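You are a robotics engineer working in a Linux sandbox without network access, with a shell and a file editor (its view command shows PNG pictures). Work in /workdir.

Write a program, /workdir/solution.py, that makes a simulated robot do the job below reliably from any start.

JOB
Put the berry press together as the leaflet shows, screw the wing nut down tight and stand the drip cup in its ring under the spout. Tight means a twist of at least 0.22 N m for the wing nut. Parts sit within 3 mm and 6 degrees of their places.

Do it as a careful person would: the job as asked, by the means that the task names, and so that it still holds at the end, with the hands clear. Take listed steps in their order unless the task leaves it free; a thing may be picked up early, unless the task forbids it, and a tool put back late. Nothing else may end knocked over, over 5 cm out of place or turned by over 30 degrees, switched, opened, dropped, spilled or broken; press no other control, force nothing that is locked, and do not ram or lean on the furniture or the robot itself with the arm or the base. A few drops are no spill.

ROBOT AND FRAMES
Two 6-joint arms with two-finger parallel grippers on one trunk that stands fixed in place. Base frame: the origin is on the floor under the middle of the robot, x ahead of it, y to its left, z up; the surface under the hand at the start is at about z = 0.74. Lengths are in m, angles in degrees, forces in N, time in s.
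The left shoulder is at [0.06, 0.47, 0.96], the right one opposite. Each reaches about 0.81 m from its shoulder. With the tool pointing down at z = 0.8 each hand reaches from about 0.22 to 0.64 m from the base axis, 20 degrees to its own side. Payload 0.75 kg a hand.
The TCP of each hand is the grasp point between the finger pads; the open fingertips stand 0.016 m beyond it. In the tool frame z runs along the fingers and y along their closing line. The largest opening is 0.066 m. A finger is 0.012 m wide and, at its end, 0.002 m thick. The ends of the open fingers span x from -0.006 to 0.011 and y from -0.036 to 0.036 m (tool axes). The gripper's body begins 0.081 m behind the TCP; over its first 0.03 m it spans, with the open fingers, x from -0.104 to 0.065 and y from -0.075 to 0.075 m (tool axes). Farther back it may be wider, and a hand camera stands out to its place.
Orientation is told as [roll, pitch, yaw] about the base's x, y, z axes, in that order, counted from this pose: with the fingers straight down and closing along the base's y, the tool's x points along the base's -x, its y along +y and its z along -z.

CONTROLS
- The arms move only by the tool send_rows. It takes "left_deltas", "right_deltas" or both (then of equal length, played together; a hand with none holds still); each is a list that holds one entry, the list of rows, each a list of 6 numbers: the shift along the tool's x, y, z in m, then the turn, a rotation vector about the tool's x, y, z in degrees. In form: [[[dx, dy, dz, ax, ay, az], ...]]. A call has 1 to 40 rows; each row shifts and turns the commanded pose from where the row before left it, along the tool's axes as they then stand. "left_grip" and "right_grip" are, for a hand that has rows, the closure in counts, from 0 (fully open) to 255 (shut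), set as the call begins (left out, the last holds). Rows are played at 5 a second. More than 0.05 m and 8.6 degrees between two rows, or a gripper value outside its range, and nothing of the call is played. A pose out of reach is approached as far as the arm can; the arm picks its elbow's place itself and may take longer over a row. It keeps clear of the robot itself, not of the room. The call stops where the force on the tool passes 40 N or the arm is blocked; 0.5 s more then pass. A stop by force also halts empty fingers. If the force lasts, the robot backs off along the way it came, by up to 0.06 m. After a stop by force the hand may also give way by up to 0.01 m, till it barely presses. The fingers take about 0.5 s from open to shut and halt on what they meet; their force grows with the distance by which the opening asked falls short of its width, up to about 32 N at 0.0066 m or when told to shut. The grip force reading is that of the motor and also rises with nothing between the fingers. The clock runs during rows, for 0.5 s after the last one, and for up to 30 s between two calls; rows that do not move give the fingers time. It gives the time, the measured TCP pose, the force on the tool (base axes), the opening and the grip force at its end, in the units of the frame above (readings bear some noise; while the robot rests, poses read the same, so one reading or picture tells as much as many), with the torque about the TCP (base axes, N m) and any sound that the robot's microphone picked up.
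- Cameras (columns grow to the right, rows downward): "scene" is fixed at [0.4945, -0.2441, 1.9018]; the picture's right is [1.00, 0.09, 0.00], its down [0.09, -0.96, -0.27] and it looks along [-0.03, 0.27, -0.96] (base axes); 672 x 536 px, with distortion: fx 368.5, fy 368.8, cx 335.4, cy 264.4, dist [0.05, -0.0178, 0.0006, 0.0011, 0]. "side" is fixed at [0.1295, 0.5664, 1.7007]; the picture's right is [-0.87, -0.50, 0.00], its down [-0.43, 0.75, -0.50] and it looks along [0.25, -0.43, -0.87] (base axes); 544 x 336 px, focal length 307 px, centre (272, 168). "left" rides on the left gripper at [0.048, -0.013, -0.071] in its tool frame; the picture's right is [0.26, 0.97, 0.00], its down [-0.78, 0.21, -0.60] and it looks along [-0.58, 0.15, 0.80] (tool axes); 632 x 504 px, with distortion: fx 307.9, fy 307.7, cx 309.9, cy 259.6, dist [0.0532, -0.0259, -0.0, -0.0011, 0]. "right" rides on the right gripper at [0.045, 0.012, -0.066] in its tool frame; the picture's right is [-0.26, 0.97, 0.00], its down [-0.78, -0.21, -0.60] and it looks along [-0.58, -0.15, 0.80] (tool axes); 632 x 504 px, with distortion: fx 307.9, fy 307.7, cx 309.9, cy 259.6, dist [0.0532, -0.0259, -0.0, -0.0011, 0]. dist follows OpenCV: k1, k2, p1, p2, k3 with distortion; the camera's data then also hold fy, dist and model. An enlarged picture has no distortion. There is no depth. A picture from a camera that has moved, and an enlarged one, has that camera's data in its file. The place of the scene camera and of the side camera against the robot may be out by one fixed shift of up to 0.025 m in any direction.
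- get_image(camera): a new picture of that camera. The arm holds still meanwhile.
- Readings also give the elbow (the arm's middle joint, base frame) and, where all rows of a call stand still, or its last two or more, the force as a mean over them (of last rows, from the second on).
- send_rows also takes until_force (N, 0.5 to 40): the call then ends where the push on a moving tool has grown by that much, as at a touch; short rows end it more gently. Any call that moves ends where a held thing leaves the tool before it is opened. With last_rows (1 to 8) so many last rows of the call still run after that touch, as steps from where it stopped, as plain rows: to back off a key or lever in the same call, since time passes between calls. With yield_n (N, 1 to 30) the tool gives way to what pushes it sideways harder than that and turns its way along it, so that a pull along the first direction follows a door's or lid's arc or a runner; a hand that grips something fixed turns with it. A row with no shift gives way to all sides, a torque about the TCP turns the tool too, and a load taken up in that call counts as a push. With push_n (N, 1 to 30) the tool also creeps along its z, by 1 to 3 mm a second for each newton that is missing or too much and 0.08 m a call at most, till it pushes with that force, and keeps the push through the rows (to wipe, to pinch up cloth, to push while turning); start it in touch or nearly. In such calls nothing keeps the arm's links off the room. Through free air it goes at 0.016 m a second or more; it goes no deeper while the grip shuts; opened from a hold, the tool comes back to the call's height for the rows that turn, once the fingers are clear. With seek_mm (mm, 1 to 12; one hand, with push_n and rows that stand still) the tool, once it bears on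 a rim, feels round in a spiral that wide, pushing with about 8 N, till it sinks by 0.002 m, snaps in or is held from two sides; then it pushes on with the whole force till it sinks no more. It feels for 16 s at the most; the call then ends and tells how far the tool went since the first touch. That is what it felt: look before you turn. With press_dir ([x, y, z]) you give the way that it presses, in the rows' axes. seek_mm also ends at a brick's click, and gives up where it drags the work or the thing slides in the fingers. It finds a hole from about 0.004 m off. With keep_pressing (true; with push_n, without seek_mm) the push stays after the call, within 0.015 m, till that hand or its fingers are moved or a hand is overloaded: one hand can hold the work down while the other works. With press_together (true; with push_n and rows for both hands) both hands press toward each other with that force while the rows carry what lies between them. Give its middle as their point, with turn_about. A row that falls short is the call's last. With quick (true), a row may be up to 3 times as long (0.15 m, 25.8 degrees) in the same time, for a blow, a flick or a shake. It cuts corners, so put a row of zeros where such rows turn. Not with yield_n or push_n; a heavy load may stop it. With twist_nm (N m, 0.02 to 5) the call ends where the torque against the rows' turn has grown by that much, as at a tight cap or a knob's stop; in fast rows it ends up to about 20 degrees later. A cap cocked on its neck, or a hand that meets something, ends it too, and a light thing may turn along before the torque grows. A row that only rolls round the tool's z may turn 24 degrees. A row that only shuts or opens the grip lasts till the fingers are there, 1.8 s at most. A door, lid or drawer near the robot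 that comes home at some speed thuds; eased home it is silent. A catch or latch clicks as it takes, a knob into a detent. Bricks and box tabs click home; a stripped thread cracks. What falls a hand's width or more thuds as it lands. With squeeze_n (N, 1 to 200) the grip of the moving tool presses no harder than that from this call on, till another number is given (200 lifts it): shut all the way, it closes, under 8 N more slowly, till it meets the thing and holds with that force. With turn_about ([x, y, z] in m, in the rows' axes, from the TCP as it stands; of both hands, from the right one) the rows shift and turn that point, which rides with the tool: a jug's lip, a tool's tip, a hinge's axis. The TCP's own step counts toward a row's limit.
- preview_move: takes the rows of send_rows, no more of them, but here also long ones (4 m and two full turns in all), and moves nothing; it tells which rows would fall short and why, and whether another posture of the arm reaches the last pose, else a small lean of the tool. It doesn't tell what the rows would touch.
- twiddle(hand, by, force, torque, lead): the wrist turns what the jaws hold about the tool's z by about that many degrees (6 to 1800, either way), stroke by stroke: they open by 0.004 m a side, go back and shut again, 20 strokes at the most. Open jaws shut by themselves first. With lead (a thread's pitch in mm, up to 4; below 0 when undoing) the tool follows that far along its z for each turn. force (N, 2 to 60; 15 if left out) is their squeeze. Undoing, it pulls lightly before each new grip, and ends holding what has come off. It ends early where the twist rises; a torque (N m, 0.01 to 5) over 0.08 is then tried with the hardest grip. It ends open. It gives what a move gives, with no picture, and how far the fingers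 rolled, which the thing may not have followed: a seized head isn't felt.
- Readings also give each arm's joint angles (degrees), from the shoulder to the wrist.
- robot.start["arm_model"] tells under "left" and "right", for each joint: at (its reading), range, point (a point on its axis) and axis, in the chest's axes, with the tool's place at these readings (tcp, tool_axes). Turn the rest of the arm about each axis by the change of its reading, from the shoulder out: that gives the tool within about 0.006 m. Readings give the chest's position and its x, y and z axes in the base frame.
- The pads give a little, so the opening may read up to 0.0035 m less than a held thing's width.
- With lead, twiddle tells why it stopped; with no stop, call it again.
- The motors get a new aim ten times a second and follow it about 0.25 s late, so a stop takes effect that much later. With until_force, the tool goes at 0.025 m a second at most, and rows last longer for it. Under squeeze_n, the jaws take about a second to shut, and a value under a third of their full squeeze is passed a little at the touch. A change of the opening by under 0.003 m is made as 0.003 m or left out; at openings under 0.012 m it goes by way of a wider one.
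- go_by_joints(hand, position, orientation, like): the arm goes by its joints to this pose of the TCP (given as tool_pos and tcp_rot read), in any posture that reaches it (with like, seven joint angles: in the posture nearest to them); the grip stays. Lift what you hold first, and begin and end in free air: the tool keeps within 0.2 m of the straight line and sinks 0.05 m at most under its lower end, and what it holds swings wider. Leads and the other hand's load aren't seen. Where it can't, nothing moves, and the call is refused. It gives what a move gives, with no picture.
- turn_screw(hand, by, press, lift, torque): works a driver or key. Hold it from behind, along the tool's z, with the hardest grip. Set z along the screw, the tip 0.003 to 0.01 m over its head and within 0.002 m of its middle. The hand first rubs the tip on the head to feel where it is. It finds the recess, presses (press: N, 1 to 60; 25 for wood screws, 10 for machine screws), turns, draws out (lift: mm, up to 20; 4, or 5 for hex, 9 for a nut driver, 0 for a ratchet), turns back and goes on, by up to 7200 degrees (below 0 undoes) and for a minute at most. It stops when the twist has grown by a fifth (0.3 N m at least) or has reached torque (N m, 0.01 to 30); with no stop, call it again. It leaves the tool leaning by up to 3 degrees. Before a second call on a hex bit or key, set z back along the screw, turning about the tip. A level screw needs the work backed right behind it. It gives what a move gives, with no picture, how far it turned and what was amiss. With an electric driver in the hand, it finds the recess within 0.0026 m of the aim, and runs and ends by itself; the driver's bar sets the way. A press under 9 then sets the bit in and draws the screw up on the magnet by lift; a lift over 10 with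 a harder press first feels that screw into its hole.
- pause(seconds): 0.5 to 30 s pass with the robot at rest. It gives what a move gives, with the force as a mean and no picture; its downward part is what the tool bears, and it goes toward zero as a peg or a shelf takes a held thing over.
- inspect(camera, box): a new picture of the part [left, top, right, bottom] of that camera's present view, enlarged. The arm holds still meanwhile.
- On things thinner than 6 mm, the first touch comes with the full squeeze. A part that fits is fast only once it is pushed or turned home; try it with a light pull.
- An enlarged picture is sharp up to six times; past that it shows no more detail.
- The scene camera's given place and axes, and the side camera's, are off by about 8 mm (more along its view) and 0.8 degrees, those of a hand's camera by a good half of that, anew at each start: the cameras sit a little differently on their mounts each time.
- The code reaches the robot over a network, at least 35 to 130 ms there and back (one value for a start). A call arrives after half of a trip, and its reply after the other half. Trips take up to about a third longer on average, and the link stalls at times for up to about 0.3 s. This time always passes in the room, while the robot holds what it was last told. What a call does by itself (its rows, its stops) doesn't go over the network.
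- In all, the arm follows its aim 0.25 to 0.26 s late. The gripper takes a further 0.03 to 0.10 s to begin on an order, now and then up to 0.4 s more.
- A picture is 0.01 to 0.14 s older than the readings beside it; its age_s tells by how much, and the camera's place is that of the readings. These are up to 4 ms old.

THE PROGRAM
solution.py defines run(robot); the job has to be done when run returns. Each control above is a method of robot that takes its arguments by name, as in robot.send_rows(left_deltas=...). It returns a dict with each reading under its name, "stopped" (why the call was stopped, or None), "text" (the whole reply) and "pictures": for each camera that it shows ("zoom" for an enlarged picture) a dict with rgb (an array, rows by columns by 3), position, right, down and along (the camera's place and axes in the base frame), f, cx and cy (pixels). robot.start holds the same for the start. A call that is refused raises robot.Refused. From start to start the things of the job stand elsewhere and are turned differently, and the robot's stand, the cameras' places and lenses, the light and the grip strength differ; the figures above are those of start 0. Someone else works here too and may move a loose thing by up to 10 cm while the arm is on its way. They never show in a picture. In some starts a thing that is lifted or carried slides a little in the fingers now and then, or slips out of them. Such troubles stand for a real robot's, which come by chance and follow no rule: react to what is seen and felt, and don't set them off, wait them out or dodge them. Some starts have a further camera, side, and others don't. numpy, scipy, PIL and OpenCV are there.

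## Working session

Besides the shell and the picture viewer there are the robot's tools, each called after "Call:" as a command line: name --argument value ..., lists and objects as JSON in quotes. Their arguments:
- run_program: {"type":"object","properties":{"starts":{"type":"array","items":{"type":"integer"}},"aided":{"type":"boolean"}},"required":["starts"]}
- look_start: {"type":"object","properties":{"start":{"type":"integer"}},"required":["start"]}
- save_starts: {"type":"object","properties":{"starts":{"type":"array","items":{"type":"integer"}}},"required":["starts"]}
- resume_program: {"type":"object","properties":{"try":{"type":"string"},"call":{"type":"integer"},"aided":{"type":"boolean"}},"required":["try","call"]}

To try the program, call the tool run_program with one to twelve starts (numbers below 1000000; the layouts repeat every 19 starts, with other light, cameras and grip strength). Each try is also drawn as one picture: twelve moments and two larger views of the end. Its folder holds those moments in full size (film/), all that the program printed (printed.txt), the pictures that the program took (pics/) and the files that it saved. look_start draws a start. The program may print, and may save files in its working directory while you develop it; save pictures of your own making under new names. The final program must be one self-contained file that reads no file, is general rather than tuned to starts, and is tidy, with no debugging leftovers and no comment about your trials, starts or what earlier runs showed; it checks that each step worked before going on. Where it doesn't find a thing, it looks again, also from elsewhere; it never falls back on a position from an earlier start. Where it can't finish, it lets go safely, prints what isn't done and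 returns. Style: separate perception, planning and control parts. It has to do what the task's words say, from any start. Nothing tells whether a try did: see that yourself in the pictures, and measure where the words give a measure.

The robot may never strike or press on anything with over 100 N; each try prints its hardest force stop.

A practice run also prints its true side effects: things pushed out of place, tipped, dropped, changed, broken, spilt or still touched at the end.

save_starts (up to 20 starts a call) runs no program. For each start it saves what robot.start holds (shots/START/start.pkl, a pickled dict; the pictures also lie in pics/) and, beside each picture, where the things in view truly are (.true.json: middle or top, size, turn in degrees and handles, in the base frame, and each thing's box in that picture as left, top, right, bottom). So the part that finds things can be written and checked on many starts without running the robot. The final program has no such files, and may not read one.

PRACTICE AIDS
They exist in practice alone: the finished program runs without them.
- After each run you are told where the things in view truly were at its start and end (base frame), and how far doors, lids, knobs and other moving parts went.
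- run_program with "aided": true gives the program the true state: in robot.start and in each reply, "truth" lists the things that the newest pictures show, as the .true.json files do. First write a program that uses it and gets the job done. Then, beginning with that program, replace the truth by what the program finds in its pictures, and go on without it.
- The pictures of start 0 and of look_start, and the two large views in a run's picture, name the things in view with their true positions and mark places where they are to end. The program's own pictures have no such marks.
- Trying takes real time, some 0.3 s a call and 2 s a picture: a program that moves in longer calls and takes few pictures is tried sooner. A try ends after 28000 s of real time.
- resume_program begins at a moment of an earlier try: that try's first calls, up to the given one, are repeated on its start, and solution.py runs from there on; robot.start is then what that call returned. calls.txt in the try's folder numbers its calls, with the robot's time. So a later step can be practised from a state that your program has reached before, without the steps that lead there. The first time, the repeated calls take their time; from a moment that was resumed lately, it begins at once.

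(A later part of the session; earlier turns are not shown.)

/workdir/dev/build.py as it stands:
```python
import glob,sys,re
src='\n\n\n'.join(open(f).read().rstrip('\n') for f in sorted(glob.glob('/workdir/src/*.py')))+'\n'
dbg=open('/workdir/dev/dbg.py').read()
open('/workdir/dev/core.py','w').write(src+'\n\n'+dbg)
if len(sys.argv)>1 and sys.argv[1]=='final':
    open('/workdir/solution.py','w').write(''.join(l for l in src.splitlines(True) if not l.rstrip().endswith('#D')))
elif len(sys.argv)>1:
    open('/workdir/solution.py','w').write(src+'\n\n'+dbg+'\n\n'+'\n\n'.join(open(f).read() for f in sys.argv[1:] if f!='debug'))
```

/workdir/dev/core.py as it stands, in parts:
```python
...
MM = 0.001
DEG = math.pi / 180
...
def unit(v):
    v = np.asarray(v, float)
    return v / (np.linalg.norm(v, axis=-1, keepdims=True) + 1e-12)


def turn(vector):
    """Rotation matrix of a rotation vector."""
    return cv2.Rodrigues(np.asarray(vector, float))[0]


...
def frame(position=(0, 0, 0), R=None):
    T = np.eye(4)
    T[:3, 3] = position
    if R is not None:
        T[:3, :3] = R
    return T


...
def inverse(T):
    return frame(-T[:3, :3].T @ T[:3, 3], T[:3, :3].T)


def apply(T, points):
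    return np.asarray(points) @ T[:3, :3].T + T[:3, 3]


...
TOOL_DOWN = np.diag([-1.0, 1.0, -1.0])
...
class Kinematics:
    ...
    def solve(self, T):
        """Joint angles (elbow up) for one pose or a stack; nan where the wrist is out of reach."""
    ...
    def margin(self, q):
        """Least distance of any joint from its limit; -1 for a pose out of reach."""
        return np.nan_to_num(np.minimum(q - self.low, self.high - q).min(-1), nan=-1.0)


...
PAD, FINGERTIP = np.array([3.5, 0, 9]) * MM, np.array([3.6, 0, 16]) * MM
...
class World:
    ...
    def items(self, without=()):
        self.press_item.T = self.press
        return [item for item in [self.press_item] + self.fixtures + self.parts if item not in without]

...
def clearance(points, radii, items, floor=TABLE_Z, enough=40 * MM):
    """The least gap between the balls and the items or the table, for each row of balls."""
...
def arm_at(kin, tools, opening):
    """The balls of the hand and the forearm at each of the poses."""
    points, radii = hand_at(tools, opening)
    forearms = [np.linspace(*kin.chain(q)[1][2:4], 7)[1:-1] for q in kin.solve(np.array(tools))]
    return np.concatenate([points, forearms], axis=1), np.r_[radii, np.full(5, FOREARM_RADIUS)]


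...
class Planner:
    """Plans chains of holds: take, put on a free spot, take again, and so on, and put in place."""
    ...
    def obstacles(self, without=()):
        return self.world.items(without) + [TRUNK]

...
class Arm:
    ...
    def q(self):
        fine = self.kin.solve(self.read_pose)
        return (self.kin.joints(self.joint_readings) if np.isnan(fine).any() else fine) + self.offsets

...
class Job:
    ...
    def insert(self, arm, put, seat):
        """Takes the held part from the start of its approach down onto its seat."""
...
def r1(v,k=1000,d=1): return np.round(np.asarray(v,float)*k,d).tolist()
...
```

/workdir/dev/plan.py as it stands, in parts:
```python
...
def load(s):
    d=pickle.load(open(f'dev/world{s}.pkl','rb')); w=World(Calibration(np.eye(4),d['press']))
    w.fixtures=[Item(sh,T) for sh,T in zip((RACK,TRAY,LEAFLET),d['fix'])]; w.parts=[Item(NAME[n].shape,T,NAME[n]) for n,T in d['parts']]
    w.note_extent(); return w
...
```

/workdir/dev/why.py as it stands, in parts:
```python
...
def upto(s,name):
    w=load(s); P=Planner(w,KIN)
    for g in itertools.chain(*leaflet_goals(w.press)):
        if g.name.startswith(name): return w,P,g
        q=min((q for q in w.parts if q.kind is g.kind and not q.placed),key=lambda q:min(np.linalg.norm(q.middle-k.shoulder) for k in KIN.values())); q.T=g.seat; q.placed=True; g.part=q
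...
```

```bash
cd /workdir && cat src/60_job*
```

```text
# ======================================================================================
# Control: the steps of the job
# ======================================================================================

PARKED = {"left": np.array([35, -30, 75, 0, 100, 0]) * DEG, "right": np.array([-35, -30, 75, 0, 100, 0]) * DEG}

FINAL_TWIST = 0.40  # N m: well over the leaflet's 0.22, and too little to drag the press along

TRIAL_SPOTS = [radius * MM * np.array([math.cos(2.4 * k), math.sin(2.4 * k)])
               for k, radius in enumerate((0, 0, 1, 1, 1.2, 1.4, 0, 1.6, 1.8, 2, 1, 2.2, 2.4, 2.6, 1.5, 2.8, 3, 3.2))]


class Job:
    def __init__(self, robot):
        self.arms = {hand: Arm(robot, hand) for hand in HANDS}
        self.eyes = Eyes(robot)
        self.world, self.planner, self.steps, self.active = None, None, [], None

    def travel(self, arm, q):
        """Moves an arm through free air, once the other is out of the way."""
        if self.active is not arm:
            self.park()
        self.active = arm
        if np.isnan(q).any():
            raise Trouble(f"the {arm.name} arm cannot reach")
        arm.follow(self.planner.route(arm, q))

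    def park(self):
        arm, self.active = self.active, None
        if arm is not None:
            arm.follow(self.planner.route(arm, PARKED[arm.name]))
            arm.anchor()

    def prepare(self):
        """Clears the view, surveys the table and measures the errors of both arms."""
        for arm in self.arms.values():
            arm.follow([arm.q - np.array([0, 8, 0, 0, 0, 0]) * DEG, PARKED[arm.name]])
        self.eyes.survey()
        self.world = self.eyes.world
        self.planner = Planner(self.world, {hand: arm.kin for hand, arm in self.arms.items()})
        for arm in self.arms.values():
            arm.calibration = self.world.calibration
            self.calibrate(arm)
        self.eyes.settle_survey()
        self.steps = [self.planner.hardest_first(step) for step in leaflet_goals(self.world.press)]

    def calibrate(self, arm):
        """Looks at the press from three different postures, and from more if it is hard to make out."""
        visited, good = [], 0
        for distances in ((0.30, 0.26, 0.28), (0.24, 0.33)):
            looks = []
            for distance in distances:
                visited.append(self.planner.new_vantage(arm, apply(self.world.press, DISH_FLOOR * Z), distance, visited))
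                self.travel(arm, visited[-1])
                looks.append((self.eyes.hand_view(arm), copy.copy(arm)))
            self.eyes.learn_mount(arm, [view for view, _ in looks])
            for view, then in looks:
                then.camera = arm.camera
                good += self.eyes.calibrate(then, view)
                log("offsets", arm.name, r1(arm.offsets, 1 / DEG), r1(then.q, 1 / DEG, 0))  #D
            if good >= 2:
                return
        raise Trouble(f"the {arm.name} hand's camera does not find the press")

    def approach(self, goal, away=()):
        """Plans the way of a part to a goal, and goes over the plan with a hand near the part."""
        parts = [part for part in self.world.parts if part.kind is goal.kind and not part.placed]
        if not parts:
            raise Lost(f"no {goal.kind.name} is to be seen")
        chain = self.planner.plan(parts, goal, away=away)
        for _ in range(4):
            if chain is None:
                break
            log("=====", goal.name, describe(chain))  #D
            take = chain[0]
            arm, part, tool = self.arms[take.hand], take.site, take.tool(take.pose)
            self.travel(arm, self.planner.stand_off(arm, take))
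            part.fresh = False
            self.eyes.see_part(arm, part, neighbours=True)
            chain = (self.planner.plan([part], goal, [arm.name], tool, away)
                     or self.planner.plan(parts, goal, away=away))
            if chain and (chain[0].hand, chain[0].site) == (arm.name, part):
                if np.linalg.norm(step_between(tool, chain[0].tool(chain[0].pose))[3:]) > 25 * DEG:
                    self.travel(arm, self.planner.stand_off(arm, chain[0]))
                log("chain", describe(chain))  #D
                return chain
        raise Trouble(f"no {goal.kind.name} can be brought to its place")

    def pick(self, take):
        """Takes up a part, after a last look at it from just in front."""
        arm, part = self.arms[take.hand], take.site
        part.T = take.pose
        arm.set_opening(take.opening)
        arm.through([shifted(take.tool(part.T), share * APPROACH * take.room) for share in (1.2, 1)], 20 * MM)
        self.eyes.see_part(arm, part)
        check_truth(self, part, "near")  #D
        tool = take.tool(part.T)
        arm.through([shifted(tool, distance * MM * take.room) for distance in (30, 18)])
        arm.through([shifted(tool, 6 * MM * take.room)])
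        arm.through([tool], free=False)
        log("at part", r1(arm.pose[:3, :3].T @ arm.miss(tool, PAD)))  #D
        arm.close(take.width, 12 if part.kind is CUP else 200)
        log("closed", r1([arm.opening, take.width]))  #D
        if not -4.5 * MM < arm.opening - take.width < 3 * MM:
            arm.set_opening(take.opening)
            arm.through([shifted(tool, APPROACH * take.room)], free=False)
            raise Lost(f"the fingers did not close on the {part.kind.name}")
        arm.held, arm.grasp, arm.pinch = part, pinched(part, inverse(part.T) @ arm.pose, take.grasp), take.width
        arm.through([shifted(tool, step) for step in take.lift], free=False)

    def sight(self, arm, put):
        """Looks at the held part and the press; returns the part's seat as it appears to this arm."""
        for _ in range(2):
            view = self.eyes.hand_view(arm)
            held = self.eyes.see_held(arm, view)
            press = self.eyes.see_press(arm, view) if put.site.in_press else None
            keep_look(self, arm, view, press)  #D
            if press is None:
                return put.pose
            if press.quality > 0.5 and held:
                return press.T @ inverse(self.world.press) @ put.pose
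        raise Trouble(f"the {arm.held.kind.name} and its place cannot be made out")

    def hover(self, arm, put):
        """Carries the held part to the start of its approach; returns its seat as seen from there."""
        first = put.site.approach[0]
        self.travel(arm, arm.kin.solve(arm.holding_at(shifted(put.pose, first), 8 * MM)))
        arm.through([arm.holding_at(shifted(put.pose, first))])
        return self.sight(arm, put)

    def feel_in(self, arm, put, seat):
        """Tries spots round the seat, lightly, till the part passes the rim; returns the seat where it did."""
        entry = put.site.entry
        for k, aside in enumerate(TRIAL_SPOTS):
            spot = seat @ frame([*aside, 0])
            for height in (6, 3, 1) if k % 3 == 0 else (3, 1):
                arm.through([arm.holding_at(spot, entry + height * MM)])
            log("try", k, off(arm, seat))  #D
            if arm.lower(spot, max(entry - 11 * MM, -3 * MM)) < entry - min(6 * MM, 0.6 * entry):
                log("in", k, off(arm, seat))  #D
                return spot
            arm.through([arm.holding_at(spot, entry + (6 if k % 3 < 2 else 10) * MM)], 4 * MM, free=False)
            if k % 3 == 2:
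                seat = self.sight(arm, put)
        raise Trouble(f"the {arm.held.kind.name} does not go in")

    def insert(self, arm, put, seat):
        """Takes the held part from the start of its approach down onto its seat."""
        goal = put.site
        arm.through([arm.holding_at(shifted(seat, shift)) for shift in goal.approach[:-1]])
        arm.through([arm.holding_at(shifted(seat, goal.approach[-1]))])
        seat = self.sight(arm, put)
        checkpoint(self, goal.name, put=put, seat=seat)  #D
        if goal.in_press:
            seat = self.feel_in(arm, put, seat)
            if arm.height_over(seat) > 8 * MM:
                arm.lower(seat, 4 * MM, 12 * MM)
        height = arm.lower(seat, -3 * MM if goal.in_press else -22 * MM)
        log("down", off(arm, seat))  #D
        if goal.in_press and height > 4 * MM:
            raise Trouble(f"the {goal.kind.name} does not go all the way down")
        arm.through([arm.holding_at(seat, height - 1 * MM)], free=False)

    def put(self, put, goal):
        """Leaves the held part where planned. If it has moved in the fingers, its way to the goal is planned anew."""
        arm = self.arms[put.hand]
        for _ in range(3):
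            seat = self.hover(arm, put)
            slip = step_between(put.grasp @ frame(PAD), arm.grasp @ frame(PAD))
            log("slip", rs(slip))  #D
            if np.linalg.norm(slip[:3]) < 4 * MM and np.linalg.norm(slip[3:]) < 5 * DEG:
                break
            planned, put = put, self.planner.plan_held(arm, goal) or put
            log("anew", describe([put]))  #D
            if put is planned:
                break
        else:
            seat = self.hover(arm, put)
        try:
            self.insert(arm, put, seat)
        except Trouble:
            arm.through([arm.holding_at(shifted(seat, shift)) for shift in put.site.approach[::-1]], free=False)
            raise
        self.let_go(arm, put)

    def let_go(self, arm, put):
        part, goal, tool = arm.held, put.site, arm.aimed_pose
        part.T = put.pose if goal.in_press else self.world.rest(part.kind, arm.held_pose, 9 * Z)
        part.placed, part.fresh, arm.held, goal.part = goal.in_press, False, None, part
        arm.set_opening(put.opening)
        arm.through([shifted(tool, APPROACH * put.room)], free=False)
        if goal.in_press and not self.eyes.sits(arm, part):
            log("DOUBT", goal.name)  #D

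    def run_down(self, arm, crank, nut):
        """Cranks the nut down its thread till about a turn is left; returns its foot as it appears to this arm."""
        T = self.eyes.see_nut(arm, nut)
        angle = heading(T) + 90 * DEG
        angle += math.pi * (np.dot([math.cos(angle), math.sin(angle), 0], crank.axes[:, 2]) < 0)
        for rise in (40, 22, 0):
            arm.through([crank.tool(T[:3, 3] + rise * MM * Z, angle)], free=rise > 0)
        for _ in range(9):
            turns = min((nut.T[2, 3] - self.world.press[2, 3] - STACK_TOP - 2.2 * MM) / PITCH, 1)
            if turns < 0.1:
                return T[:3, 3]
            shares = np.linspace(0, turns, math.ceil(36 * turns) + 1)[1:]
            arm.through([crank.tool(T[:3, 3] - share * PITCH * Z, angle - share * 2 * math.pi) for share in shares],
                        10 * MM, free=False)
            angle -= turns * 2 * math.pi
            T = self.eyes.see_nut(arm, nut)
            if abs(wrap(angle - 12 * DEG - heading(T), math.pi)) > 35 * DEG:
                raise Trouble("the wing nut has not followed the fingertips")
        raise Trouble("the wing nut does not go down its thread")

    def draw_tight(self, arm, crank, foot, friction):
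        """Pushes the wing on in short steps, each from where the fingertips have got to, till the twist is high enough."""
        bias, swing = friction
        twist, spun, before = 0.0, 0.0, apply(arm.pose, FINGERTIP) - foot
        for _ in range(110):
            lever_arm = apply(arm.pose, FINGERTIP) - foot
            angle, radius = math.atan2(lever_arm[1], lever_arm[0]), np.linalg.norm(lever_arm[:2])
            ahead = np.array([math.sin(angle), -math.cos(angle), 0])
            twist = radius * ((bias - arm.force) @ ahead - abs(swing @ ahead))
            spun, before = spun + (lever_arm - before) @ ahead / crank.RADIUS, lever_arm
            log("  draw", round(angle / DEG), round(spun / DEG), r1([radius, lever_arm[2]]), "twist", round(twist, 2), r1(arm.force, 1), r1(arm.miss(arm.aimed_pose, FINGERTIP)))  #D
            if twist > FINAL_TWIST:
                return
            if spun > 2.2 * 2 * math.pi or np.linalg.norm(arm.miss(arm.aimed_pose, FINGERTIP)) > 75 * MM:
                break
            stray = crank.tip(foot - Z * PITCH * min(spun / (2 * math.pi), 1), angle) - foot - lever_arm
            stride = 6.5 * MM if twist < 0.15 else (6.5 - 3.5 * abs(unit(swing) @ ahead)) * MM
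            arm.through([shifted(arm.aimed_pose, stride * ahead + 0.5 * stray)], free=False)
        raise Trouble("the wing nut does not get tight")

    def tighten(self, nut):
        """Screws the nut down with the shut fingertips behind one of its wings."""
        crank = self.planner.crank(nut.T[:3, 3])
        arm = self.arms[crank.hand]
        over = crank.tool(nut.T[:3, 3] + 40 * MM * Z, math.atan2(*(nut.T[:3, 3] - arm.kin.shoulder)[1::-1]))
        self.travel(arm, arm.kin.solve(over))
        arm.set_opening(0)
        friction = arm.friction()
        try:
            self.draw_tight(arm, crank, self.run_down(arm, crank, nut), friction)
        finally:
            eased = shifted(arm.pose, 4 * MM * unit(np.cross(Z, arm.pose[:3, 3] - nut.middle)))
            arm.through([eased], free=False)
            arm.through([shifted(eased, 40 * MM * Z), over], free=False)
        self.eyes.see_nut(arm, nut)
        if nut.T[2, 3] - self.world.press[2, 3] > STACK_TOP + 2 * MM:
            raise Trouble("the wing nut is stuck above the washer")

    def fulfil(self, goal):
        """Brings a part to a goal, by way of free spots if need be, and starts afresh after any trouble."""
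        troubles = 0
        for _ in range(12):
            try:
                if self.active is not None and self.active.held is not None:
                    put = self.planner.plan_held(self.active, goal, direct=troubles % 2)
                else:
                    take, put = self.approach(goal)[:2]
                    self.pick(take)
                self.put(put, goal)
            except Trouble as trouble:
                print(f"{goal.name}: {trouble}")
                log("TROUBLE", trouble)  #D
                troubles += 1
                self.recover()
            if goal.part is not None:
                return
        raise Trouble(f"{goal.name} is not in its place")

    def recover(self):
        """Unless the working hand still has its part, clears the view and looks the table over again."""
        arm = self.active
        if arm is not None:
            if arm.held is not None and arm.opening > max(arm.pinch - 5 * MM, 0.5 * MM):
                return
            arm.held = None
            arm.through([backed(arm.pose, 30 * MM)], free=False)
        self.survey()

    def survey(self):
        """Clears the view and looks the table over again."""
        self.park()
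        before = self.world.press
        self.eyes.survey()
        for goal in itertools.chain(*self.steps):
            goal.seat = self.world.press @ inverse(before) @ goal.seat

    def assemble(self):
        self.prepare()
        checkpoint(self, "ready")  #D
        for goal in itertools.chain(*self.steps):
            self.fulfil(goal)
            if goal.kind is NUT:
                checkpoint(self, "nut on")  #D
                self.tighten(goal.part)
                self.survey()
        self.park()


def pinched(part, touch, planned):
    """The tool's pose in a part's frame once the fingers have squared and centred the part between them."""
    if part.kind.fold:
        touch = turned_about(touch, apply(touch, PAD), turn_vector(turn_between(touch[:3, 1], planned[:3, 1])))
    across = touch[:3, 1]
    return shifted(touch, across * (across @ (apply(planned, PAD) - apply(touch, PAD))))
```

```bash
cd /workdir && cat dev/plan.py dev/why.py dev/worlds.py dev/pa.sh dev/top.py dev/lg.sh; ls dev | tail -n +100; ls shots | tr '\n' ' '; ls runs | tail -8; df -h . | tail -1
```

```text
import sys,time; sys.path.insert(0,'dev')
from det import *
st=pickle.load(open('shots/0/start.pkl','rb')); KIN={h:Kinematics(st['arm_model'][h],st['chest position']) for h in HANDS}
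def load(s):
    d=pickle.load(open(f'dev/world{s}.pkl','rb')); w=World(Calibration(np.eye(4),d['press']))
    w.fixtures=[Item(sh,T) for sh,T in zip((RACK,TRAY,LEAFLET),d['fix'])]; w.parts=[Item(NAME[n].shape,T,NAME[n]) for n,T in d['parts']]
    w.note_extent(); return w
if __name__=='__main__':
  lim=float(sys.argv[2]) if len(sys.argv)>2 else 4
  for s in eval(sys.argv[1]):
    w=load(s); P=Planner(w,KIN); out=[]; t=time.time(); n=0
    for step in leaflet_goals(w.press):
        for goal in P.hardest_first(step):
            for k in range(4):
                parts=[q for q in w.parts if q.kind is goal.kind and not q.placed]; t0=time.time()
                c=P.plan(parts,goal) if parts else None
                if c is None: out.append(f'  **{goal.name} NONE {[np.round(q.middle,2).tolist() for q in parts]} {time.time()-t0:.0f}s'); break
                n+=1
                if max(h.cost for h in c)>lim or len(c)>4 or time.time()-t0>8: out.append('  '+describe(c)+f' {time.time()-t0:.0f}s')
                part=c[0].site; part.T=c[1].pose
                if c[1].site is goal: part.placed=True; goal.part=part; break
    print(s,f'{time.time()-t:.0f}s moves',n,*('\n'+o for o in out),flush=True)
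import sys; sys.path.insert(0,'dev')
from plan import *
import collections
def upto(s,name):
    w=load(s); P=Planner(w,KIN)
    for g in itertools.chain(*leaflet_goals(w.press)):
        if g.name.startswith(name): return w,P,g
        q=min((q for q in w.parts if q.kind is g.kind and not q.placed),key=lambda q:min(np.linalg.norm(q.middle-k.shoulder) for k in KIN.values())); q.T=g.seat; q.placed=True; g.part=q
def why(H,w,P,without):
    c=collections.Counter(); best={}
    for n in range(len(H.cost)):
        h=H.confirm(n)
        if h.cost<NEVER: key=(h.hand,'ok')
        else:
            pts,r=arm_at(KIN[h.hand],[h.tool(h.pose)],h.width+9*MM); worst=(clearance(pts,r,[])[0],'table')
            for it in P.obstacles(without):
                d=it.distance(pts[0])-r
                if d.min()<worst[0]: worst=(d.min(),(it.kind.name if it.kind else 'press' if it.shape is PRESS_BULK else 'fix')+' ball '+str(np.round(apply(inverse(h.tool(h.pose)),pts[0][d.argmin()])*1000).astype(int).tolist()))
            key=(h.hand,worst[1].split(' ball')[0] if worst[0]<.002 else 'way')
            if key not in best or worst[0]>best[key][0]: best[key]=(round(worst[0]*1000,1),worst[1],round(angle_between(h.tool(h.pose)[:3,2],-Z)/DEG))
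        c[key]+=1
    print('  ',{k:(v,best.get(k)) for k,v in c.items()})
if __name__=='__main__':
  for s,name in eval(sys.argv[1]):
    w,P,g=upto(s,name); parts=[q for q in w.parts if q.kind is g.kind and not q.placed]
    print(s,name,[r1(q.middle,1,3) for q in parts],[[round(float(np.linalg.norm((q.middle-k.shoulder)[:2])),3) for k in KIN.values()] for q in parts], round(heading(parts[0].T)/DEG))
    why(P.takes(parts),w,P,parts); why(P.puts([g],P.obstacles(parts)),w,P,parts)
import sys,time; sys.path.insert(0,'dev')
from det import *
for s in eval(sys.argv[1]):
    p,truth,wide=pickle.load(open(f'dev/mos{s}.pkl','rb')); v,w=survey(p)
    d=np.median([min((q.middle-t['centre'] for q in w.parts if q.kind is NAME[t['name']]),key=np.linalg.norm) for t in truth],0); d[2]=0
    pickle.dump(dict(press=shifted(w.press,-d),fix=[shifted(i.T,-d) for i in w.fixtures],parts=[(q.kind.name,shifted(q.T,-d)) for q in w.parts]),open(f'dev/world{s}.pkl','wb'))
export OMP_NUM_THREADS=1; cd /workdir; python3 dev/build.py
(timeout 560 python3 dev/plan.py "range(0,19,2)" $1 > /tmp/p1 2>&1 & timeout 560 python3 dev/plan.py "range(1,19,2)" $1 > /tmp/p2 2>&1; wait); cat /tmp/p1 /tmp/p2
import sys; sys.path.insert(0,'dev')
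from plan import *
def top(w,marks=(),S=420,title=''):
    im=np.full((int(S*.75),int(S*1.5),3),235,np.uint8)
    P=lambda p:np.int32(np.c_[(.75-np.atleast_2d(p)[:,1])*S,(.9-np.atleast_2d(p)[:,0])*S]*8)
    col={'sieve disc':(120,120,120),'stave':(0,110,220),'hoop':(90,90,90),'press plate':(0,170,230),'spacer block':(20,50,100),'thrust washer':(0,200,200),'wing nut':(0,0,0),'drip cup':(200,120,0)}
    for it in [TRUNK]+w.items():
        for so in it.shape.solids:
            h=cv2.convexHull(P(apply(it.T,so.corners))); c=col[it.kind.name] if it.kind else (150,150,170)
            cv2.fillPoly(im,[h],c,cv2.LINE_AA,3) if it.kind and it.kind is not HOOP else cv2.polylines(im,[h],True,c,1,cv2.LINE_AA,3)
    for y in (.47,-.47):
        for r in (.597,.70,.76): cv2.circle(im,tuple(P([.06,y])[0]),int(r*S*8),(120,200,120),1,cv2.LINE_AA,3)
    for m in marks: cv2.circle(im,tuple(P(m)[0]),12,(255,0,255),-1,cv2.LINE_AA,3)
    cv2.putText(im,title,(4,22),0,.8,(0,0,255),2); return im
if __name__=='__main__':
    ims=[top(load(s),title=str(s)) for s in eval(sys.argv[1])]; ims+=[ims[0]*0]*(-len(ims)%3)
    cv2.imwrite('/tmp/v.jpg',np.vstack([np.hstack(ims[i:i+3]) for i in range(0,len(ims),3)]),[1,90])
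# lg.sh run from to : log lines between calls
awk -v a=${2:-0} -v b=${3:-99999} '{c=$2; gsub(/[c\]]/,"",c); if ($1 !~ /^\[[0-9]/) c=last; last=c; if (c+0>=a && c+0<=b) print}' /workdir/runs/$1*/log.txt | grep -vE "${4:-creep}" | sed -e 's/^\[[0-9]* /[/' -e 's/ None$//' | cut -c1-${W:-190}
t4.py
top.py
tt.py
viz.py
why.py
world0.pkl
world1.pkl
world10.pkl
world11.pkl
world12.pkl
world13.pkl
world14.pkl
world15.pkl
world16.pkl
world17.pkl
world18.pkl
world2.pkl
world3.pkl
world4.pkl
world5.pkl
world6.pkl
world7.pkl
world8.pkl
world9.pkl
worlds.py
z2.py
z3.py
z4.py
0 1 10 1000 1001 1002 1003 11 12 13 14 15 16 17 18 19 2 20 21 22 3 38 4 5 50000 50001 57 6 7 777777 777778 8 9 024_start3
024_start9
025_start9
026_start9
027_start19
027_start21
027_start22
027_start28
/dev/vda        252G  5.0G   77G   7% /
```

```bash
cd /workdir && export OMP_NUM_THREADS=1 && python3 dev/build.py && cat > dev/t.py <<'E'
import sys; sys.path.insert(0,'dev')
from why import *
import core
def pokes(kin,tip,items,margin):
    out=[]
    facing=math.atan2(*(tip-kin.shoulder)[1::-1])
    for tilt,az,roll in itertools.product(range(0,66,5),range(-60,61,15),range(0,360,30)):
        R=turn(Z*(facing+az*DEG))@turn(-Y*tilt*DEG)@turn(Z*roll*DEG)@TOOL_DOWN
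        T=frame(tip-R@FINGERTIP,R); q=kin.solve(T)
        if kin.margin(q)>margin*DEG and q[4]>12*DEG:
            pts,r=arm_at(kin,[T],0.0); keepm=apply(inverse(T),pts[0])[:,2]<-0.005
            g=clearance(pts[:,keepm],r[keepm],items)[0]
            out.append((round(g*1000,1),tilt,az,roll,round((kin.high[1]-q[1])/DEG,1)))
    return sorted(out,reverse=True)[:3]
for s,name in [(4,'lower spacer'),(14,'lower spacer'),(16,'lower spacer'),(18,'wing'),(5,'drip')]:
    for stage in ('start','upto'):
        w,P,g=upto(s,name)
        if stage=='start': w=load(s); P=Planner(w,KIN)
        parts=[q for q in w.parts if q.kind is g.kind and not q.placed]
        part=max(parts,key=lambda q:min(np.linalg.norm(q.middle-k.shoulder) for k in KIN.values()))
        print(s,stage,name,r1(part.T[:3,3],1,3),'in press',r1(apply(inverse(w.press),part.T[:3,3]),1000,0))
        for hand,kin in KIN.items():
            u=unit((part.middle-kin.shoulder)*[1,1,0]); d=np.linalg.norm((part.middle-kin.shoulder)[:2])
            if d>0.78: continue
            for near in (0,17):
                tip=part.T[:3,3]+Z*(part.kind.height-(5 if near==0 else 0)*MM)-u*near*MM
                print('   ',hand,round(d,3),near,pokes(kin,tip,P.obstacles([part]),2))
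E
python3 dev/t.py
```

```text
4 start lower spacer [0.613, 0.031, 0.739] in press [90.0, 174.0, -1.0]
    left 0.706 0 [(np.float64(-2.1), 35, 0, 60, np.float64(2.5)), (np.float64(-6.2), 35, 0, 330, np.float64(2.2)), (np.float64(-6.7), 40, -15, 120, np.float64(4.3))]
    left 0.706 17 [(np.float64(-9.1), 30, -15, 0, np.float64(2.6)), (np.float64(-10.1), 60, -30, 60, np.float64(5.7)), (np.float64(-10.1), 40, -30, 120, np.float64(4.6))]
    right 0.746 0 []
    right 0.746 17 [(np.float64(6.0), 45, 0, 210, np.float64(2.7)), (np.float64(4.6), 45, 0, 300, np.float64(2.1)), (np.float64(4.6), 45, 0, 60, np.float64(2.1))]
4 upto lower spacer [0.613, 0.031, 0.739] in press [90.0, 174.0, -1.0]
    left 0.706 0 [(np.float64(-3.4), 40, -15, 30, np.float64(3.7)), (np.float64(-3.8), 55, -30, 330, np.float64(2.6)), (np.float64(-4.0), 40, -15, 0, np.float64(3.8))]
    left 0.706 17 [(np.float64(-3.9), 45, -30, 120, np.float64(5.9)), (np.float64(-5.3), 45, -30, 30, np.float64(5.9)), (np.float64(-7.8), 40, -30, 30, np.float64(4.3))]
    right 0.746 0 []
    right 0.746 17 [(np.float64(6.0), 45, 0, 210, np.float64(2.7)), (np.float64(4.6), 45, 0, 300, np.float64(2.1)), (np.float64(3.5), 50, 0, 300, np.float64(4.0))]
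14 start lower spacer [0.616, 0.013, 0.739] in press [103.0, 181.0, -1.0]
    left 0.72 0 [(np.float64(-2.7), 45, -15, 30, np.float64(2.0)), (np.float64(-3.0), 45, -15, 0, np.float64(2.2)), (np.float64(-3.2), 45, -15, 60, np.float64(2.0))]
    left 0.72 17 [(np.float64(-1.7), 45, -30, 30, np.float64(2.0)), (np.float64(-2.1), 35, -15, 0, np.float64(2.1)), (np.float64(-3.5), 40, -15, 90, np.float64(5.6))]
    right 0.736 0 []
    right 0.736 17 [(np.float64(14.3), 40, 0, 300, np.float64(2.2)), (np.float64(14.3), 40, 0, 60, np.float64(2.2)), (np.float64(14.0), 45, 15, 300, np.float64(2.7))]
14 upto lower spacer [0.616, 0.013, 0.739] in press [103.0, 181.0, -1.0]
    left 0.72 0 [(np.float64(-11.2), 45, -15, 60, np.float64(2.0)), (np.float64(-11.6), 45, -15, 90, np.float64(2.2)), (np.float64(-11.7), 45, -15, 30, np.float64(2.0))]
    left 0.72 17 [(np.float64(1.9), 45, -30, 30, np.float64(2.0)), (np.float64(-0.4), 45, -30, 120, np.float64(2.2)), (np.float64(-2.1), 35, -15, 0, np.float64(2.1))]
    right 0.736 0 []
    right 0.736 17 [(np.float64(14.3), 40, 0, 300, np.float64(2.2)), (np.float64(14.0), 45, 15, 300, np.float64(2.7)), (np.float64(13.7), 40, 0, 60, np.float64(2.2))]
16 start lower spacer [0.637, 0.056, 0.739] in press [167.0, 196.0, -1.0]
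    left 0.711 0 [(np.float64(7.4), 40, 15, 300, np.float64(2.4)), (np.float64(7.1), 40, 15, 240, np.float64(2.9)), (np.float64(6.4), 40, 15, 330, np.float64(2.3))]
    left 0.711 17 [(np.float64(18.2), 40, 30, 0, np.float64(3.2)), (np.float64(15.3), 40, 30, 330, np.float64(2.9)), (np.float64(15.3), 40, 30, 30, np.float64(3.6))]
16 upto lower spacer [0.637, 0.056, 0.739] in press [167.0, 196.0, -1.0]
    left 0.711 0 [(np.float64(5.4), 40, 15, 0, np.float64(2.4)), (np.float64(5.1), 40, 15, 330, np.float64(2.3)), (np.float64(4.8), 40, 15, 30, np.float64(2.7))]
    left 0.711 17 [(np.float64(11.8), 35, 15, 300, np.float64(5.2)), (np.float64(11.4), 35, 15, 330, np.float64(5.1)), (np.float64(10.8), 35, 15, 270, np.float64(5.5))]
18 start wing [0.763, -0.326, 0.74] in press [349.0, 320.0, -1.0]
    right 0.718 0 [(np.float64(27.8), 40, 15, 90, np.float64(2.6)), (np.float64(27.8), 40, 0, 270, np.float64(4.2)), (np.float64(27.2), 45, 15, 0, np.float64(4.4))]
    right 0.718 17 [(np.float64(35.9), 35, 15, 0, np.float64(4.3)), (np.float64(34.7), 35, 15, 270, np.float64(4.7)), (np.float64(34.7), 35, 15, 90, np.float64(5.4))]
18 upto wing [0.763, -0.326, 0.74] in press [349.0, 320.0, -1.0]
    right 0.718 0 [(np.float64(27.8), 40, 15, 90, np.float64(2.6)), (np.float64(27.8), 40, 0, 270, np.float64(4.2)), (np.float64(27.2), 45, 15, 0, np.float64(4.4))]
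    right 0.718 17 [(np.float64(35.9), 35, 15, 0, np.float64(4.3)), (np.float64(34.7), 35, 15, 270, np.float64(4.7)), (np.float64(34.7), 35, 15, 90, np.float64(5.4))]
5 start drip [0.631, 0.074, 0.739] in press [149.0, 189.0, -1.0]
    left 0.694 0 [(np.float64(30.0), 40, 30, 0, np.float64(5.0)), (np.float64(29.5), 40, 30, 330, np.float64(4.7)), (np.float64(28.3), 40, 30, 300, np.float64(4.6))]
    left 0.694 17 [(np.float64(31.0), 35, 30, 0, np.float64(8.2)), (np.float64(30.4), 30, 30, 270, np.float64(4.7)), (np.float64(29.5), 30, 30, 300, np.float64(4.4))]
5 upto drip [0.631, 0.074, 0.739] in press [149.0, 189.0, -1.0]
    left 0.694 0 [(np.float64(-3.2), 50, 30, 210, np.float64(7.7)), (np.float64(-3.7), 50, 30, 240, np.float64(7.4)), (np.float64(-4.5), 55, 30, 0, np.float64(8.0))]
    left 0.694 17 [(np.float64(15.4), 45, 45, 270, np.float64(3.1)), (np.float64(15.3), 45, 45, 240, np.float64(3.4)), (np.float64(14.8), 45, 45, 300, np.float64(3.2))]
```

```bash
cd /workdir && grep -nE "TROUBLE|\] in [0-9]+|DOUBT" runs/027_start28/log.txt | cut -c1-120 | awk '{printf "%s | ", $0} END {print ""}' | sed -e 's/\[[0-9]* c/[c/g' -e 's/mm \[[^]]*\]deg//g'; ls runs/027_start28/pics | wc -l; ls runs/027_start28/ | grep -E "^ck" | tr '\n' ' '
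```

```text
40:[c55] in 0 [-1.2, 0.1, 123.3] | 78:[c101] in 1 [1.3, -1.6, 1.8] | 105:[c133] in 0 [-0.5, -0.1, 5.7] | 132:[c163] in 0 [-0.5, 1.3, 4.9] | 177:[c220] in 0 [0.8, 0.4, 3.6] | 206:[c256] in 1 [0.1, 0.7, 3.2] | 298:[c378] in 15 [0.6, -2.1, 3.9] | 343:[c434] in 0 [-0.3, 0.5, 5.6] | 368:[c464] in 0 [0.9, -0.6, 4.5] | 395:[c496] in 0 [-1.1, -0.9, 8.9] | 421:[c528] in 0 [0.1, 0.9, 103.5] | 465:[c577] in 1 [-0.0, 0.5, 41.3] | 494:[c611] in 0 [1.4, 1.3, 30.5] | 504:[c620] TROUBLE no thrust washer is to be seen | 506:[c635] TROUBLE no thrust washer is to be seen | 508:[c648] TROUBLE no thrust washer is to be seen | 510:[c661] TROUBLE no thrust washer is to be seen | 512:[c674] TROUBLE no thrust washer is to be seen | 514:[c687] TROUBLE no thrust washer is to be seen | 516:[c700] TROUBLE no thrust washer is to be seen | 537:[c736] in 0 [-0.1, 0.1, 16.6] | 565:[c767] in 0 [-0.7, 0.1, 0.4] | 672:[c892] in 0 [1.2, -0.5, -0.7] | 
456
ck0030_ready.pkl ck0049_sieve_disc.pkl ck0090_stave_4.pkl ck0126_stave_2.pkl ck0156_stave_5.pkl ck0188_None.pkl ck0214_stave_3.pkl ck0245_stave_6.pkl ck0281_stave_8.pkl ck0401_None.pkl ck0428_stave_1.pkl ck0458_stave_7.pkl ck0489_hoop.pkl ck0521_press_plate.pkl ck0564_lower_spacer_block.pkl ck0605_upper_spacer_block.pkl ck0730_thrust_washer.pkl ck0761_wing_nut.pkl ck0772_nut_on.pkl ck0886_drip_cup.pkl 
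```

```bash
cd /workdir && cat dev/det.py dev/sn.py dev/m.py
```

```text
import sys,time; sys.path.insert(0,'dev')
from core import *; from viz import *
NAME={k.name:k for k in KINDS}; NAME['basket stave']=STAVE; NAME['steel hoop']=HOOP
def survey(p):
    v=View(p,white_point(p['rgb'][250:750,400:1700]))
    cal=find_press(v); v.T=cal.scene; w=World(cal)
    find_fixtures(v,w); detect_all(v,w)
    return v,w
def report(s,w,truth):
    pairs=[]
    for t in truth:
        c=[q for q in w.parts if q.kind is NAME[t['name']]]
        q=min(c,key=lambda q:np.linalg.norm(q.middle-t['centre'])) if c else None
        pairs.append((t,q))
    d=np.array([q.middle-t['centre'] for t,q in pairs if q]); P=np.array([t['centre'] for t,q in pairs if q]); ok=np.linalg.norm(d-np.median(d,0),axis=1)<.02
    A=np.c_[np.ones(len(P)),P[:,:2]]; C=np.linalg.lstsq(A[ok],d[ok],rcond=None)[0]; C[:,2]=0
    out=[]
    for t,q in pairs:
        if q is None: out.append(f"MISSING {t['name']}"); continue
        e=(q.middle-t['centre']-np.r_[1,t['centre'][:2]]@C)*1000; tilt=angle_between(q.T[:3,2],Z)/DEG
        ye=wrap(heading(q.T)/DEG-t['yaw'],180) if q.kind.fold and t['tilt']<25 else 0
        if np.linalg.norm(e)>4 or abs(tilt-t['tilt'])>6 or abs(ye)>7 or q.merit<.55: out.append(f"{t['name']}@{t['centre'][:2]} e{np.round(e)} tilt {tilt:.0f}/{t['tilt']} yaw {ye:.0f} m{q.merit:.2f}")
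    print(s,len(w.fixtures),len(w.parts),'|'.join(out),flush=True)
if __name__=='__main__':
    for s in eval(sys.argv[1]):
        p,truth,wide=pickle.load(open(f'dev/mos{s}.pkl','rb')); t=time.time()
        v,w=survey(p); print(round(time.time()-t),end='s '); report(s,w,truth)
        im=draw(v,[(i.shape,i.T,(0,255,0)) for i in w.fixtures+w.parts],k=1)
        cv2.imwrite(f'dev/det{s}.png',im[100:900,100:2000])
# sn.py run from to [cols] [scale]: montage of the snaps between two calls (numbers read from log order)
import sys,glob,os,subprocess
d=glob.glob(f'/workdir/runs/{sys.argv[1]}*')[0]; a,b=int(sys.argv[2]),int(sys.argv[3])
ks=sorted((os.path.getmtime(f),int(os.path.basename(f)[1:5])) for f in glob.glob(d+'/k0*.pkl'))
t0=min(t for t,c in ks if c>=a)-0.2; t1=min([t for t,c in ks if c>b]+[1e18])-0.2
ids=[int(os.path.basename(f)[1:4]) for f in sorted(glob.glob(d+'/s*.jpg')) if t0<=os.path.getmtime(f)<t1]
print(ids); subprocess.run(['python3','/workdir/dev/m.py',sys.argv[1],str(ids)]+sys.argv[4:])
# montage of snaps: m.py run first last [cols] [scale]
import sys,glob,cv2,numpy as np
d=glob.glob(f'/workdir/runs/{sys.argv[1]}*')[0]
ids=eval(sys.argv[2]); cols=int(sys.argv[3]) if len(sys.argv)>3 else 3; k=float(sys.argv[4]) if len(sys.argv)>4 else 1
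ims=[cv2.imread(f'{d}/s{i:03d}.jpg') for i in ids]; ims=[i for i in ims if i is not None]
W,H=int(632*k),int(504*k)
def fit(i):
    s=min(W/i.shape[1],H/i.shape[0]); i=cv2.resize(i,None,fx=s,fy=s,interpolation=cv2.INTER_AREA if s<1 else cv2.INTER_CUBIC)[:H,:W]; o=np.zeros((H,W,3),np.uint8); o[:i.shape[0],:i.shape[1]]=i; return o
ims=[fit(i) for i in ims]; ims+=[ims[0]*0]*(-len(ims)%cols)
cv2.imwrite('/tmp/v.jpg',np.vstack([np.hstack(ims[i:i+cols]) for i in range(0,len(ims),cols)]),[1,90])
```

```bash
cd /workdir && bash dev/lg.sh 027_start28 268 385 'creep|   lower' | cut -c1-150 | head -60; python3 dev/sn.py 027_start28 275 385 4 0.62
```

```text
[c268] see stave 0.86 0.99 [-0.6, -0.8, -0.0]mm [-0.5, 0.3, 0.1]deg
[c271] at part [-0.9, 0.4, 1.2]
[c273] closed [12.9, 14.0]
[c278] held 0 0.69 0.73 [0.1, -0.4, 0.8]mm [0.3, -0.1, -0.1]deg [0.34, 0.4, 0.23]
[c278] press 0.85 0.29 [0.2, -0.7, -1.1]mm [-0.6, -0.1, 0.0]deg [0.15, 0.13, 0.21]
[c278] slip [0.2, 0.1, -1.1]mm [0.1, -0.2, -0.3]deg
[c281] held 0 0.79 0.78 [-0.0, 0.1, -0.2]mm [-0.2, -0.1, 0.0]deg [0.36, 0.43, 0.24]
[c281] press 0.85 0.32 [0.1, -1.0, -1.4]mm [-0.6, -0.2, -0.0]deg [0.13, 0.12, 0.17]
[c284] try 0 [0.5, 0.4, 16.2]mm [-0.0, -0.1, 0.0]deg
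[c290] try 1 [-0.0, 1.7, 16.9]mm [0.5, 0.3, -0.4]deg
[c296] try 2 [1.1, -1.7, 13.8]mm [-0.3, -0.1, -0.2]deg
[c300] held 0 0.79 0.8 [0.1, 0.1, -0.2]mm [-0.0, 0.0, -0.1]deg [0.37, 0.44, 0.24]
[c300] press 0.84 0.3 [0.5, -0.7, -0.9]mm [-0.6, -0.2, -0.0]deg [0.14, 0.12, 0.19]
[c303] try 3 [0.7, 1.2, 16.0]mm [0.1, 0.0, -0.3]deg
[c308] try 4 [-2.1, -0.7, 15.3]mm [-0.2, 0.3, -0.1]deg
[c312] try 5 [0.9, 0.2, 17.5]mm [0.2, -0.2, 0.1]deg
[c317] held 0 0.78 0.77 [-1.7, -0.0, -1.6]mm [0.1, -2.6, 0.0]deg [0.39, 0.47, 0.26]
[c317] press 0.83 0.3 [0.6, -0.8, -1.1]mm [-0.6, -0.3, -0.0]deg [0.14, 0.12, 0.18]
[c320] try 6 [-0.6, 0.9, 19.3]mm [0.1, 0.2, 0.2]deg
[c325] try 7 [-1.8, -0.7, 14.8]mm [0.1, -0.0, -0.1]deg
[c330] try 8 [0.5, 1.7, 16.5]mm [0.4, -0.0, 0.2]deg
[c335] held 0 0.71 0.7 [0.2, 0.1, -1.0]mm [-0.2, -0.1, -0.1]deg [0.18, 0.19, 0.33]
[c335] press 0.85 0.31 [0.1, -0.9, -1.0]mm [-0.6, -0.2, -0.0]deg [0.13, 0.11, 0.16]
[c338] try 9 [-2.1, 1.6, 17.1]mm [0.0, -0.1, 0.5]deg
[c343] try 10 [0.8, -1.2, 14.6]mm [-0.1, 0.1, -0.0]deg
[c348] try 11 [0.2, 2.7, 15.6]mm [0.3, 0.1, -0.0]deg
[c353] held 0 0.76 0.72 [-0.1, 0.1, -0.1]mm [-0.1, -0.2, -0.1]deg [0.18, 0.2, 0.36]
[c353] press 0.86 0.31 [0.1, -1.1, -1.3]mm [-0.6, -0.2, -0.0]deg [0.13, 0.11, 0.16]
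[c356] try 12 [-1.7, -1.4, 15.7]mm [0.0, 0.0, 0.0]deg
[c361] try 13 [2.6, -0.2, 16.5]mm [0.1, 0.4, -0.3]deg
[c366] try 14 [-0.8, 2.7, 15.5]mm [0.2, -0.1, 0.3]deg
[c371] held 0 0.73 0.71 [-0.1, -0.0, -0.2]mm [-0.1, -0.2, 0.0]deg [0.17, 0.18, 0.37]
[c371] press 0.84 0.32 [0.2, -1.0, -1.3]mm [-0.6, -0.2, -0.0]deg [0.13, 0.11, 0.16]
[c374] try 15 [-1.0, -1.8, 18.0]mm [0.3, 0.1, 0.2]deg
[c378] in 15 [0.6, -2.1, 3.9]mm [0.4, -0.0, -0.1]deg
[c380] down [1.6, 1.9, 1.3]mm [0.7, 0.1, -0.2]deg
[c384] press 0.81 0.39 [-0.2, -1.9, -0.3]mm [-0.6, -0.1, -0.0]deg [0.15, 0.11, 0.14]
[c384] seated 0.91 0.91 0.78 [0.2, 0.3, 1.2]mm [-0.2, -0.3, 0.2]deg
[c384] ===== stave 1 at[39,38]:l 0.0 w14z52 t0 o36 > spot[33,5]:l 0.0 w14z52 t0 o29 > spot[33,5]:r 0.1 w14z52 t15 o29 > S1:r 0.1 w14z52 t15 o29
[44, 45, 46, 47, 48, 49, 50, 51]
```

View /tmp/v.jpg

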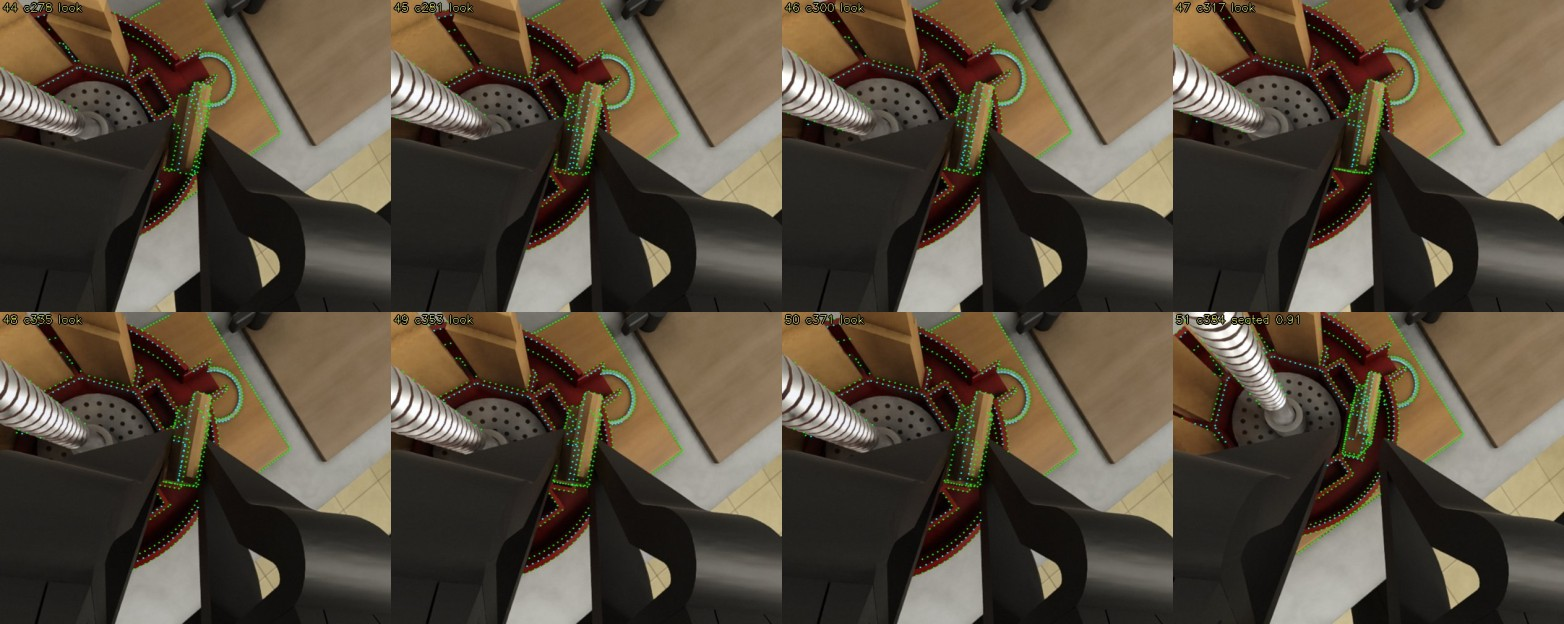

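```bash
cd /workdir && python3 - <<'E'
import glob,cv2,pickle,sys
sys.path.insert(0,'dev')
big=[f for f in sorted(glob.glob('runs/027_start28/s*.jpg')) if cv2.imread(f).shape[1]>1000]
print(big)
p,truth,wide=pickle.load(open('dev/mos9.pkl','rb'))
print([t for t in truth if 'washer' in t['name']])
a=cv2.imread(big[0])[150:900,300:1900]; b=cv2.imread(big[2])[150:900,300:1900]
cv2.imwrite('/tmp/v.jpg',cv2.vconcat([a,b]))
E
ls runs/027_start28/pics | sed -n '1,16p' | tr '\n' ' '
```

```text
['runs/027_start28/s001.jpg', 'runs/027_start28/s087.jpg', 'runs/027_start28/s088.jpg', 'runs/027_start28/s089.jpg', 'runs/027_start28/s090.jpg', 'runs/027_start28/s091.jpg', 'runs/027_start28/s092.jpg', 'runs/027_start28/s093.jpg', 'runs/027_start28/s111.jpg']
[{'name': 'thrust washer', 'centre': [0.458, -0.51, 0.76], 'size': [0.036, 0.036, 0.008], 'yaw': -90.0, 'tilt': 0, 'foot_top_z': [0.756, 0.764]}]
000_left.json 000_left.png 000_right.json 000_right.png 000_scene.json 000_scene.png 000_side.json 000_side.png 005_scene.json 005_scene.png 006_zoom.json 006_zoom.png 007_zoom.json 007_zoom.png 008_zoom.json 008_zoom.png 
```

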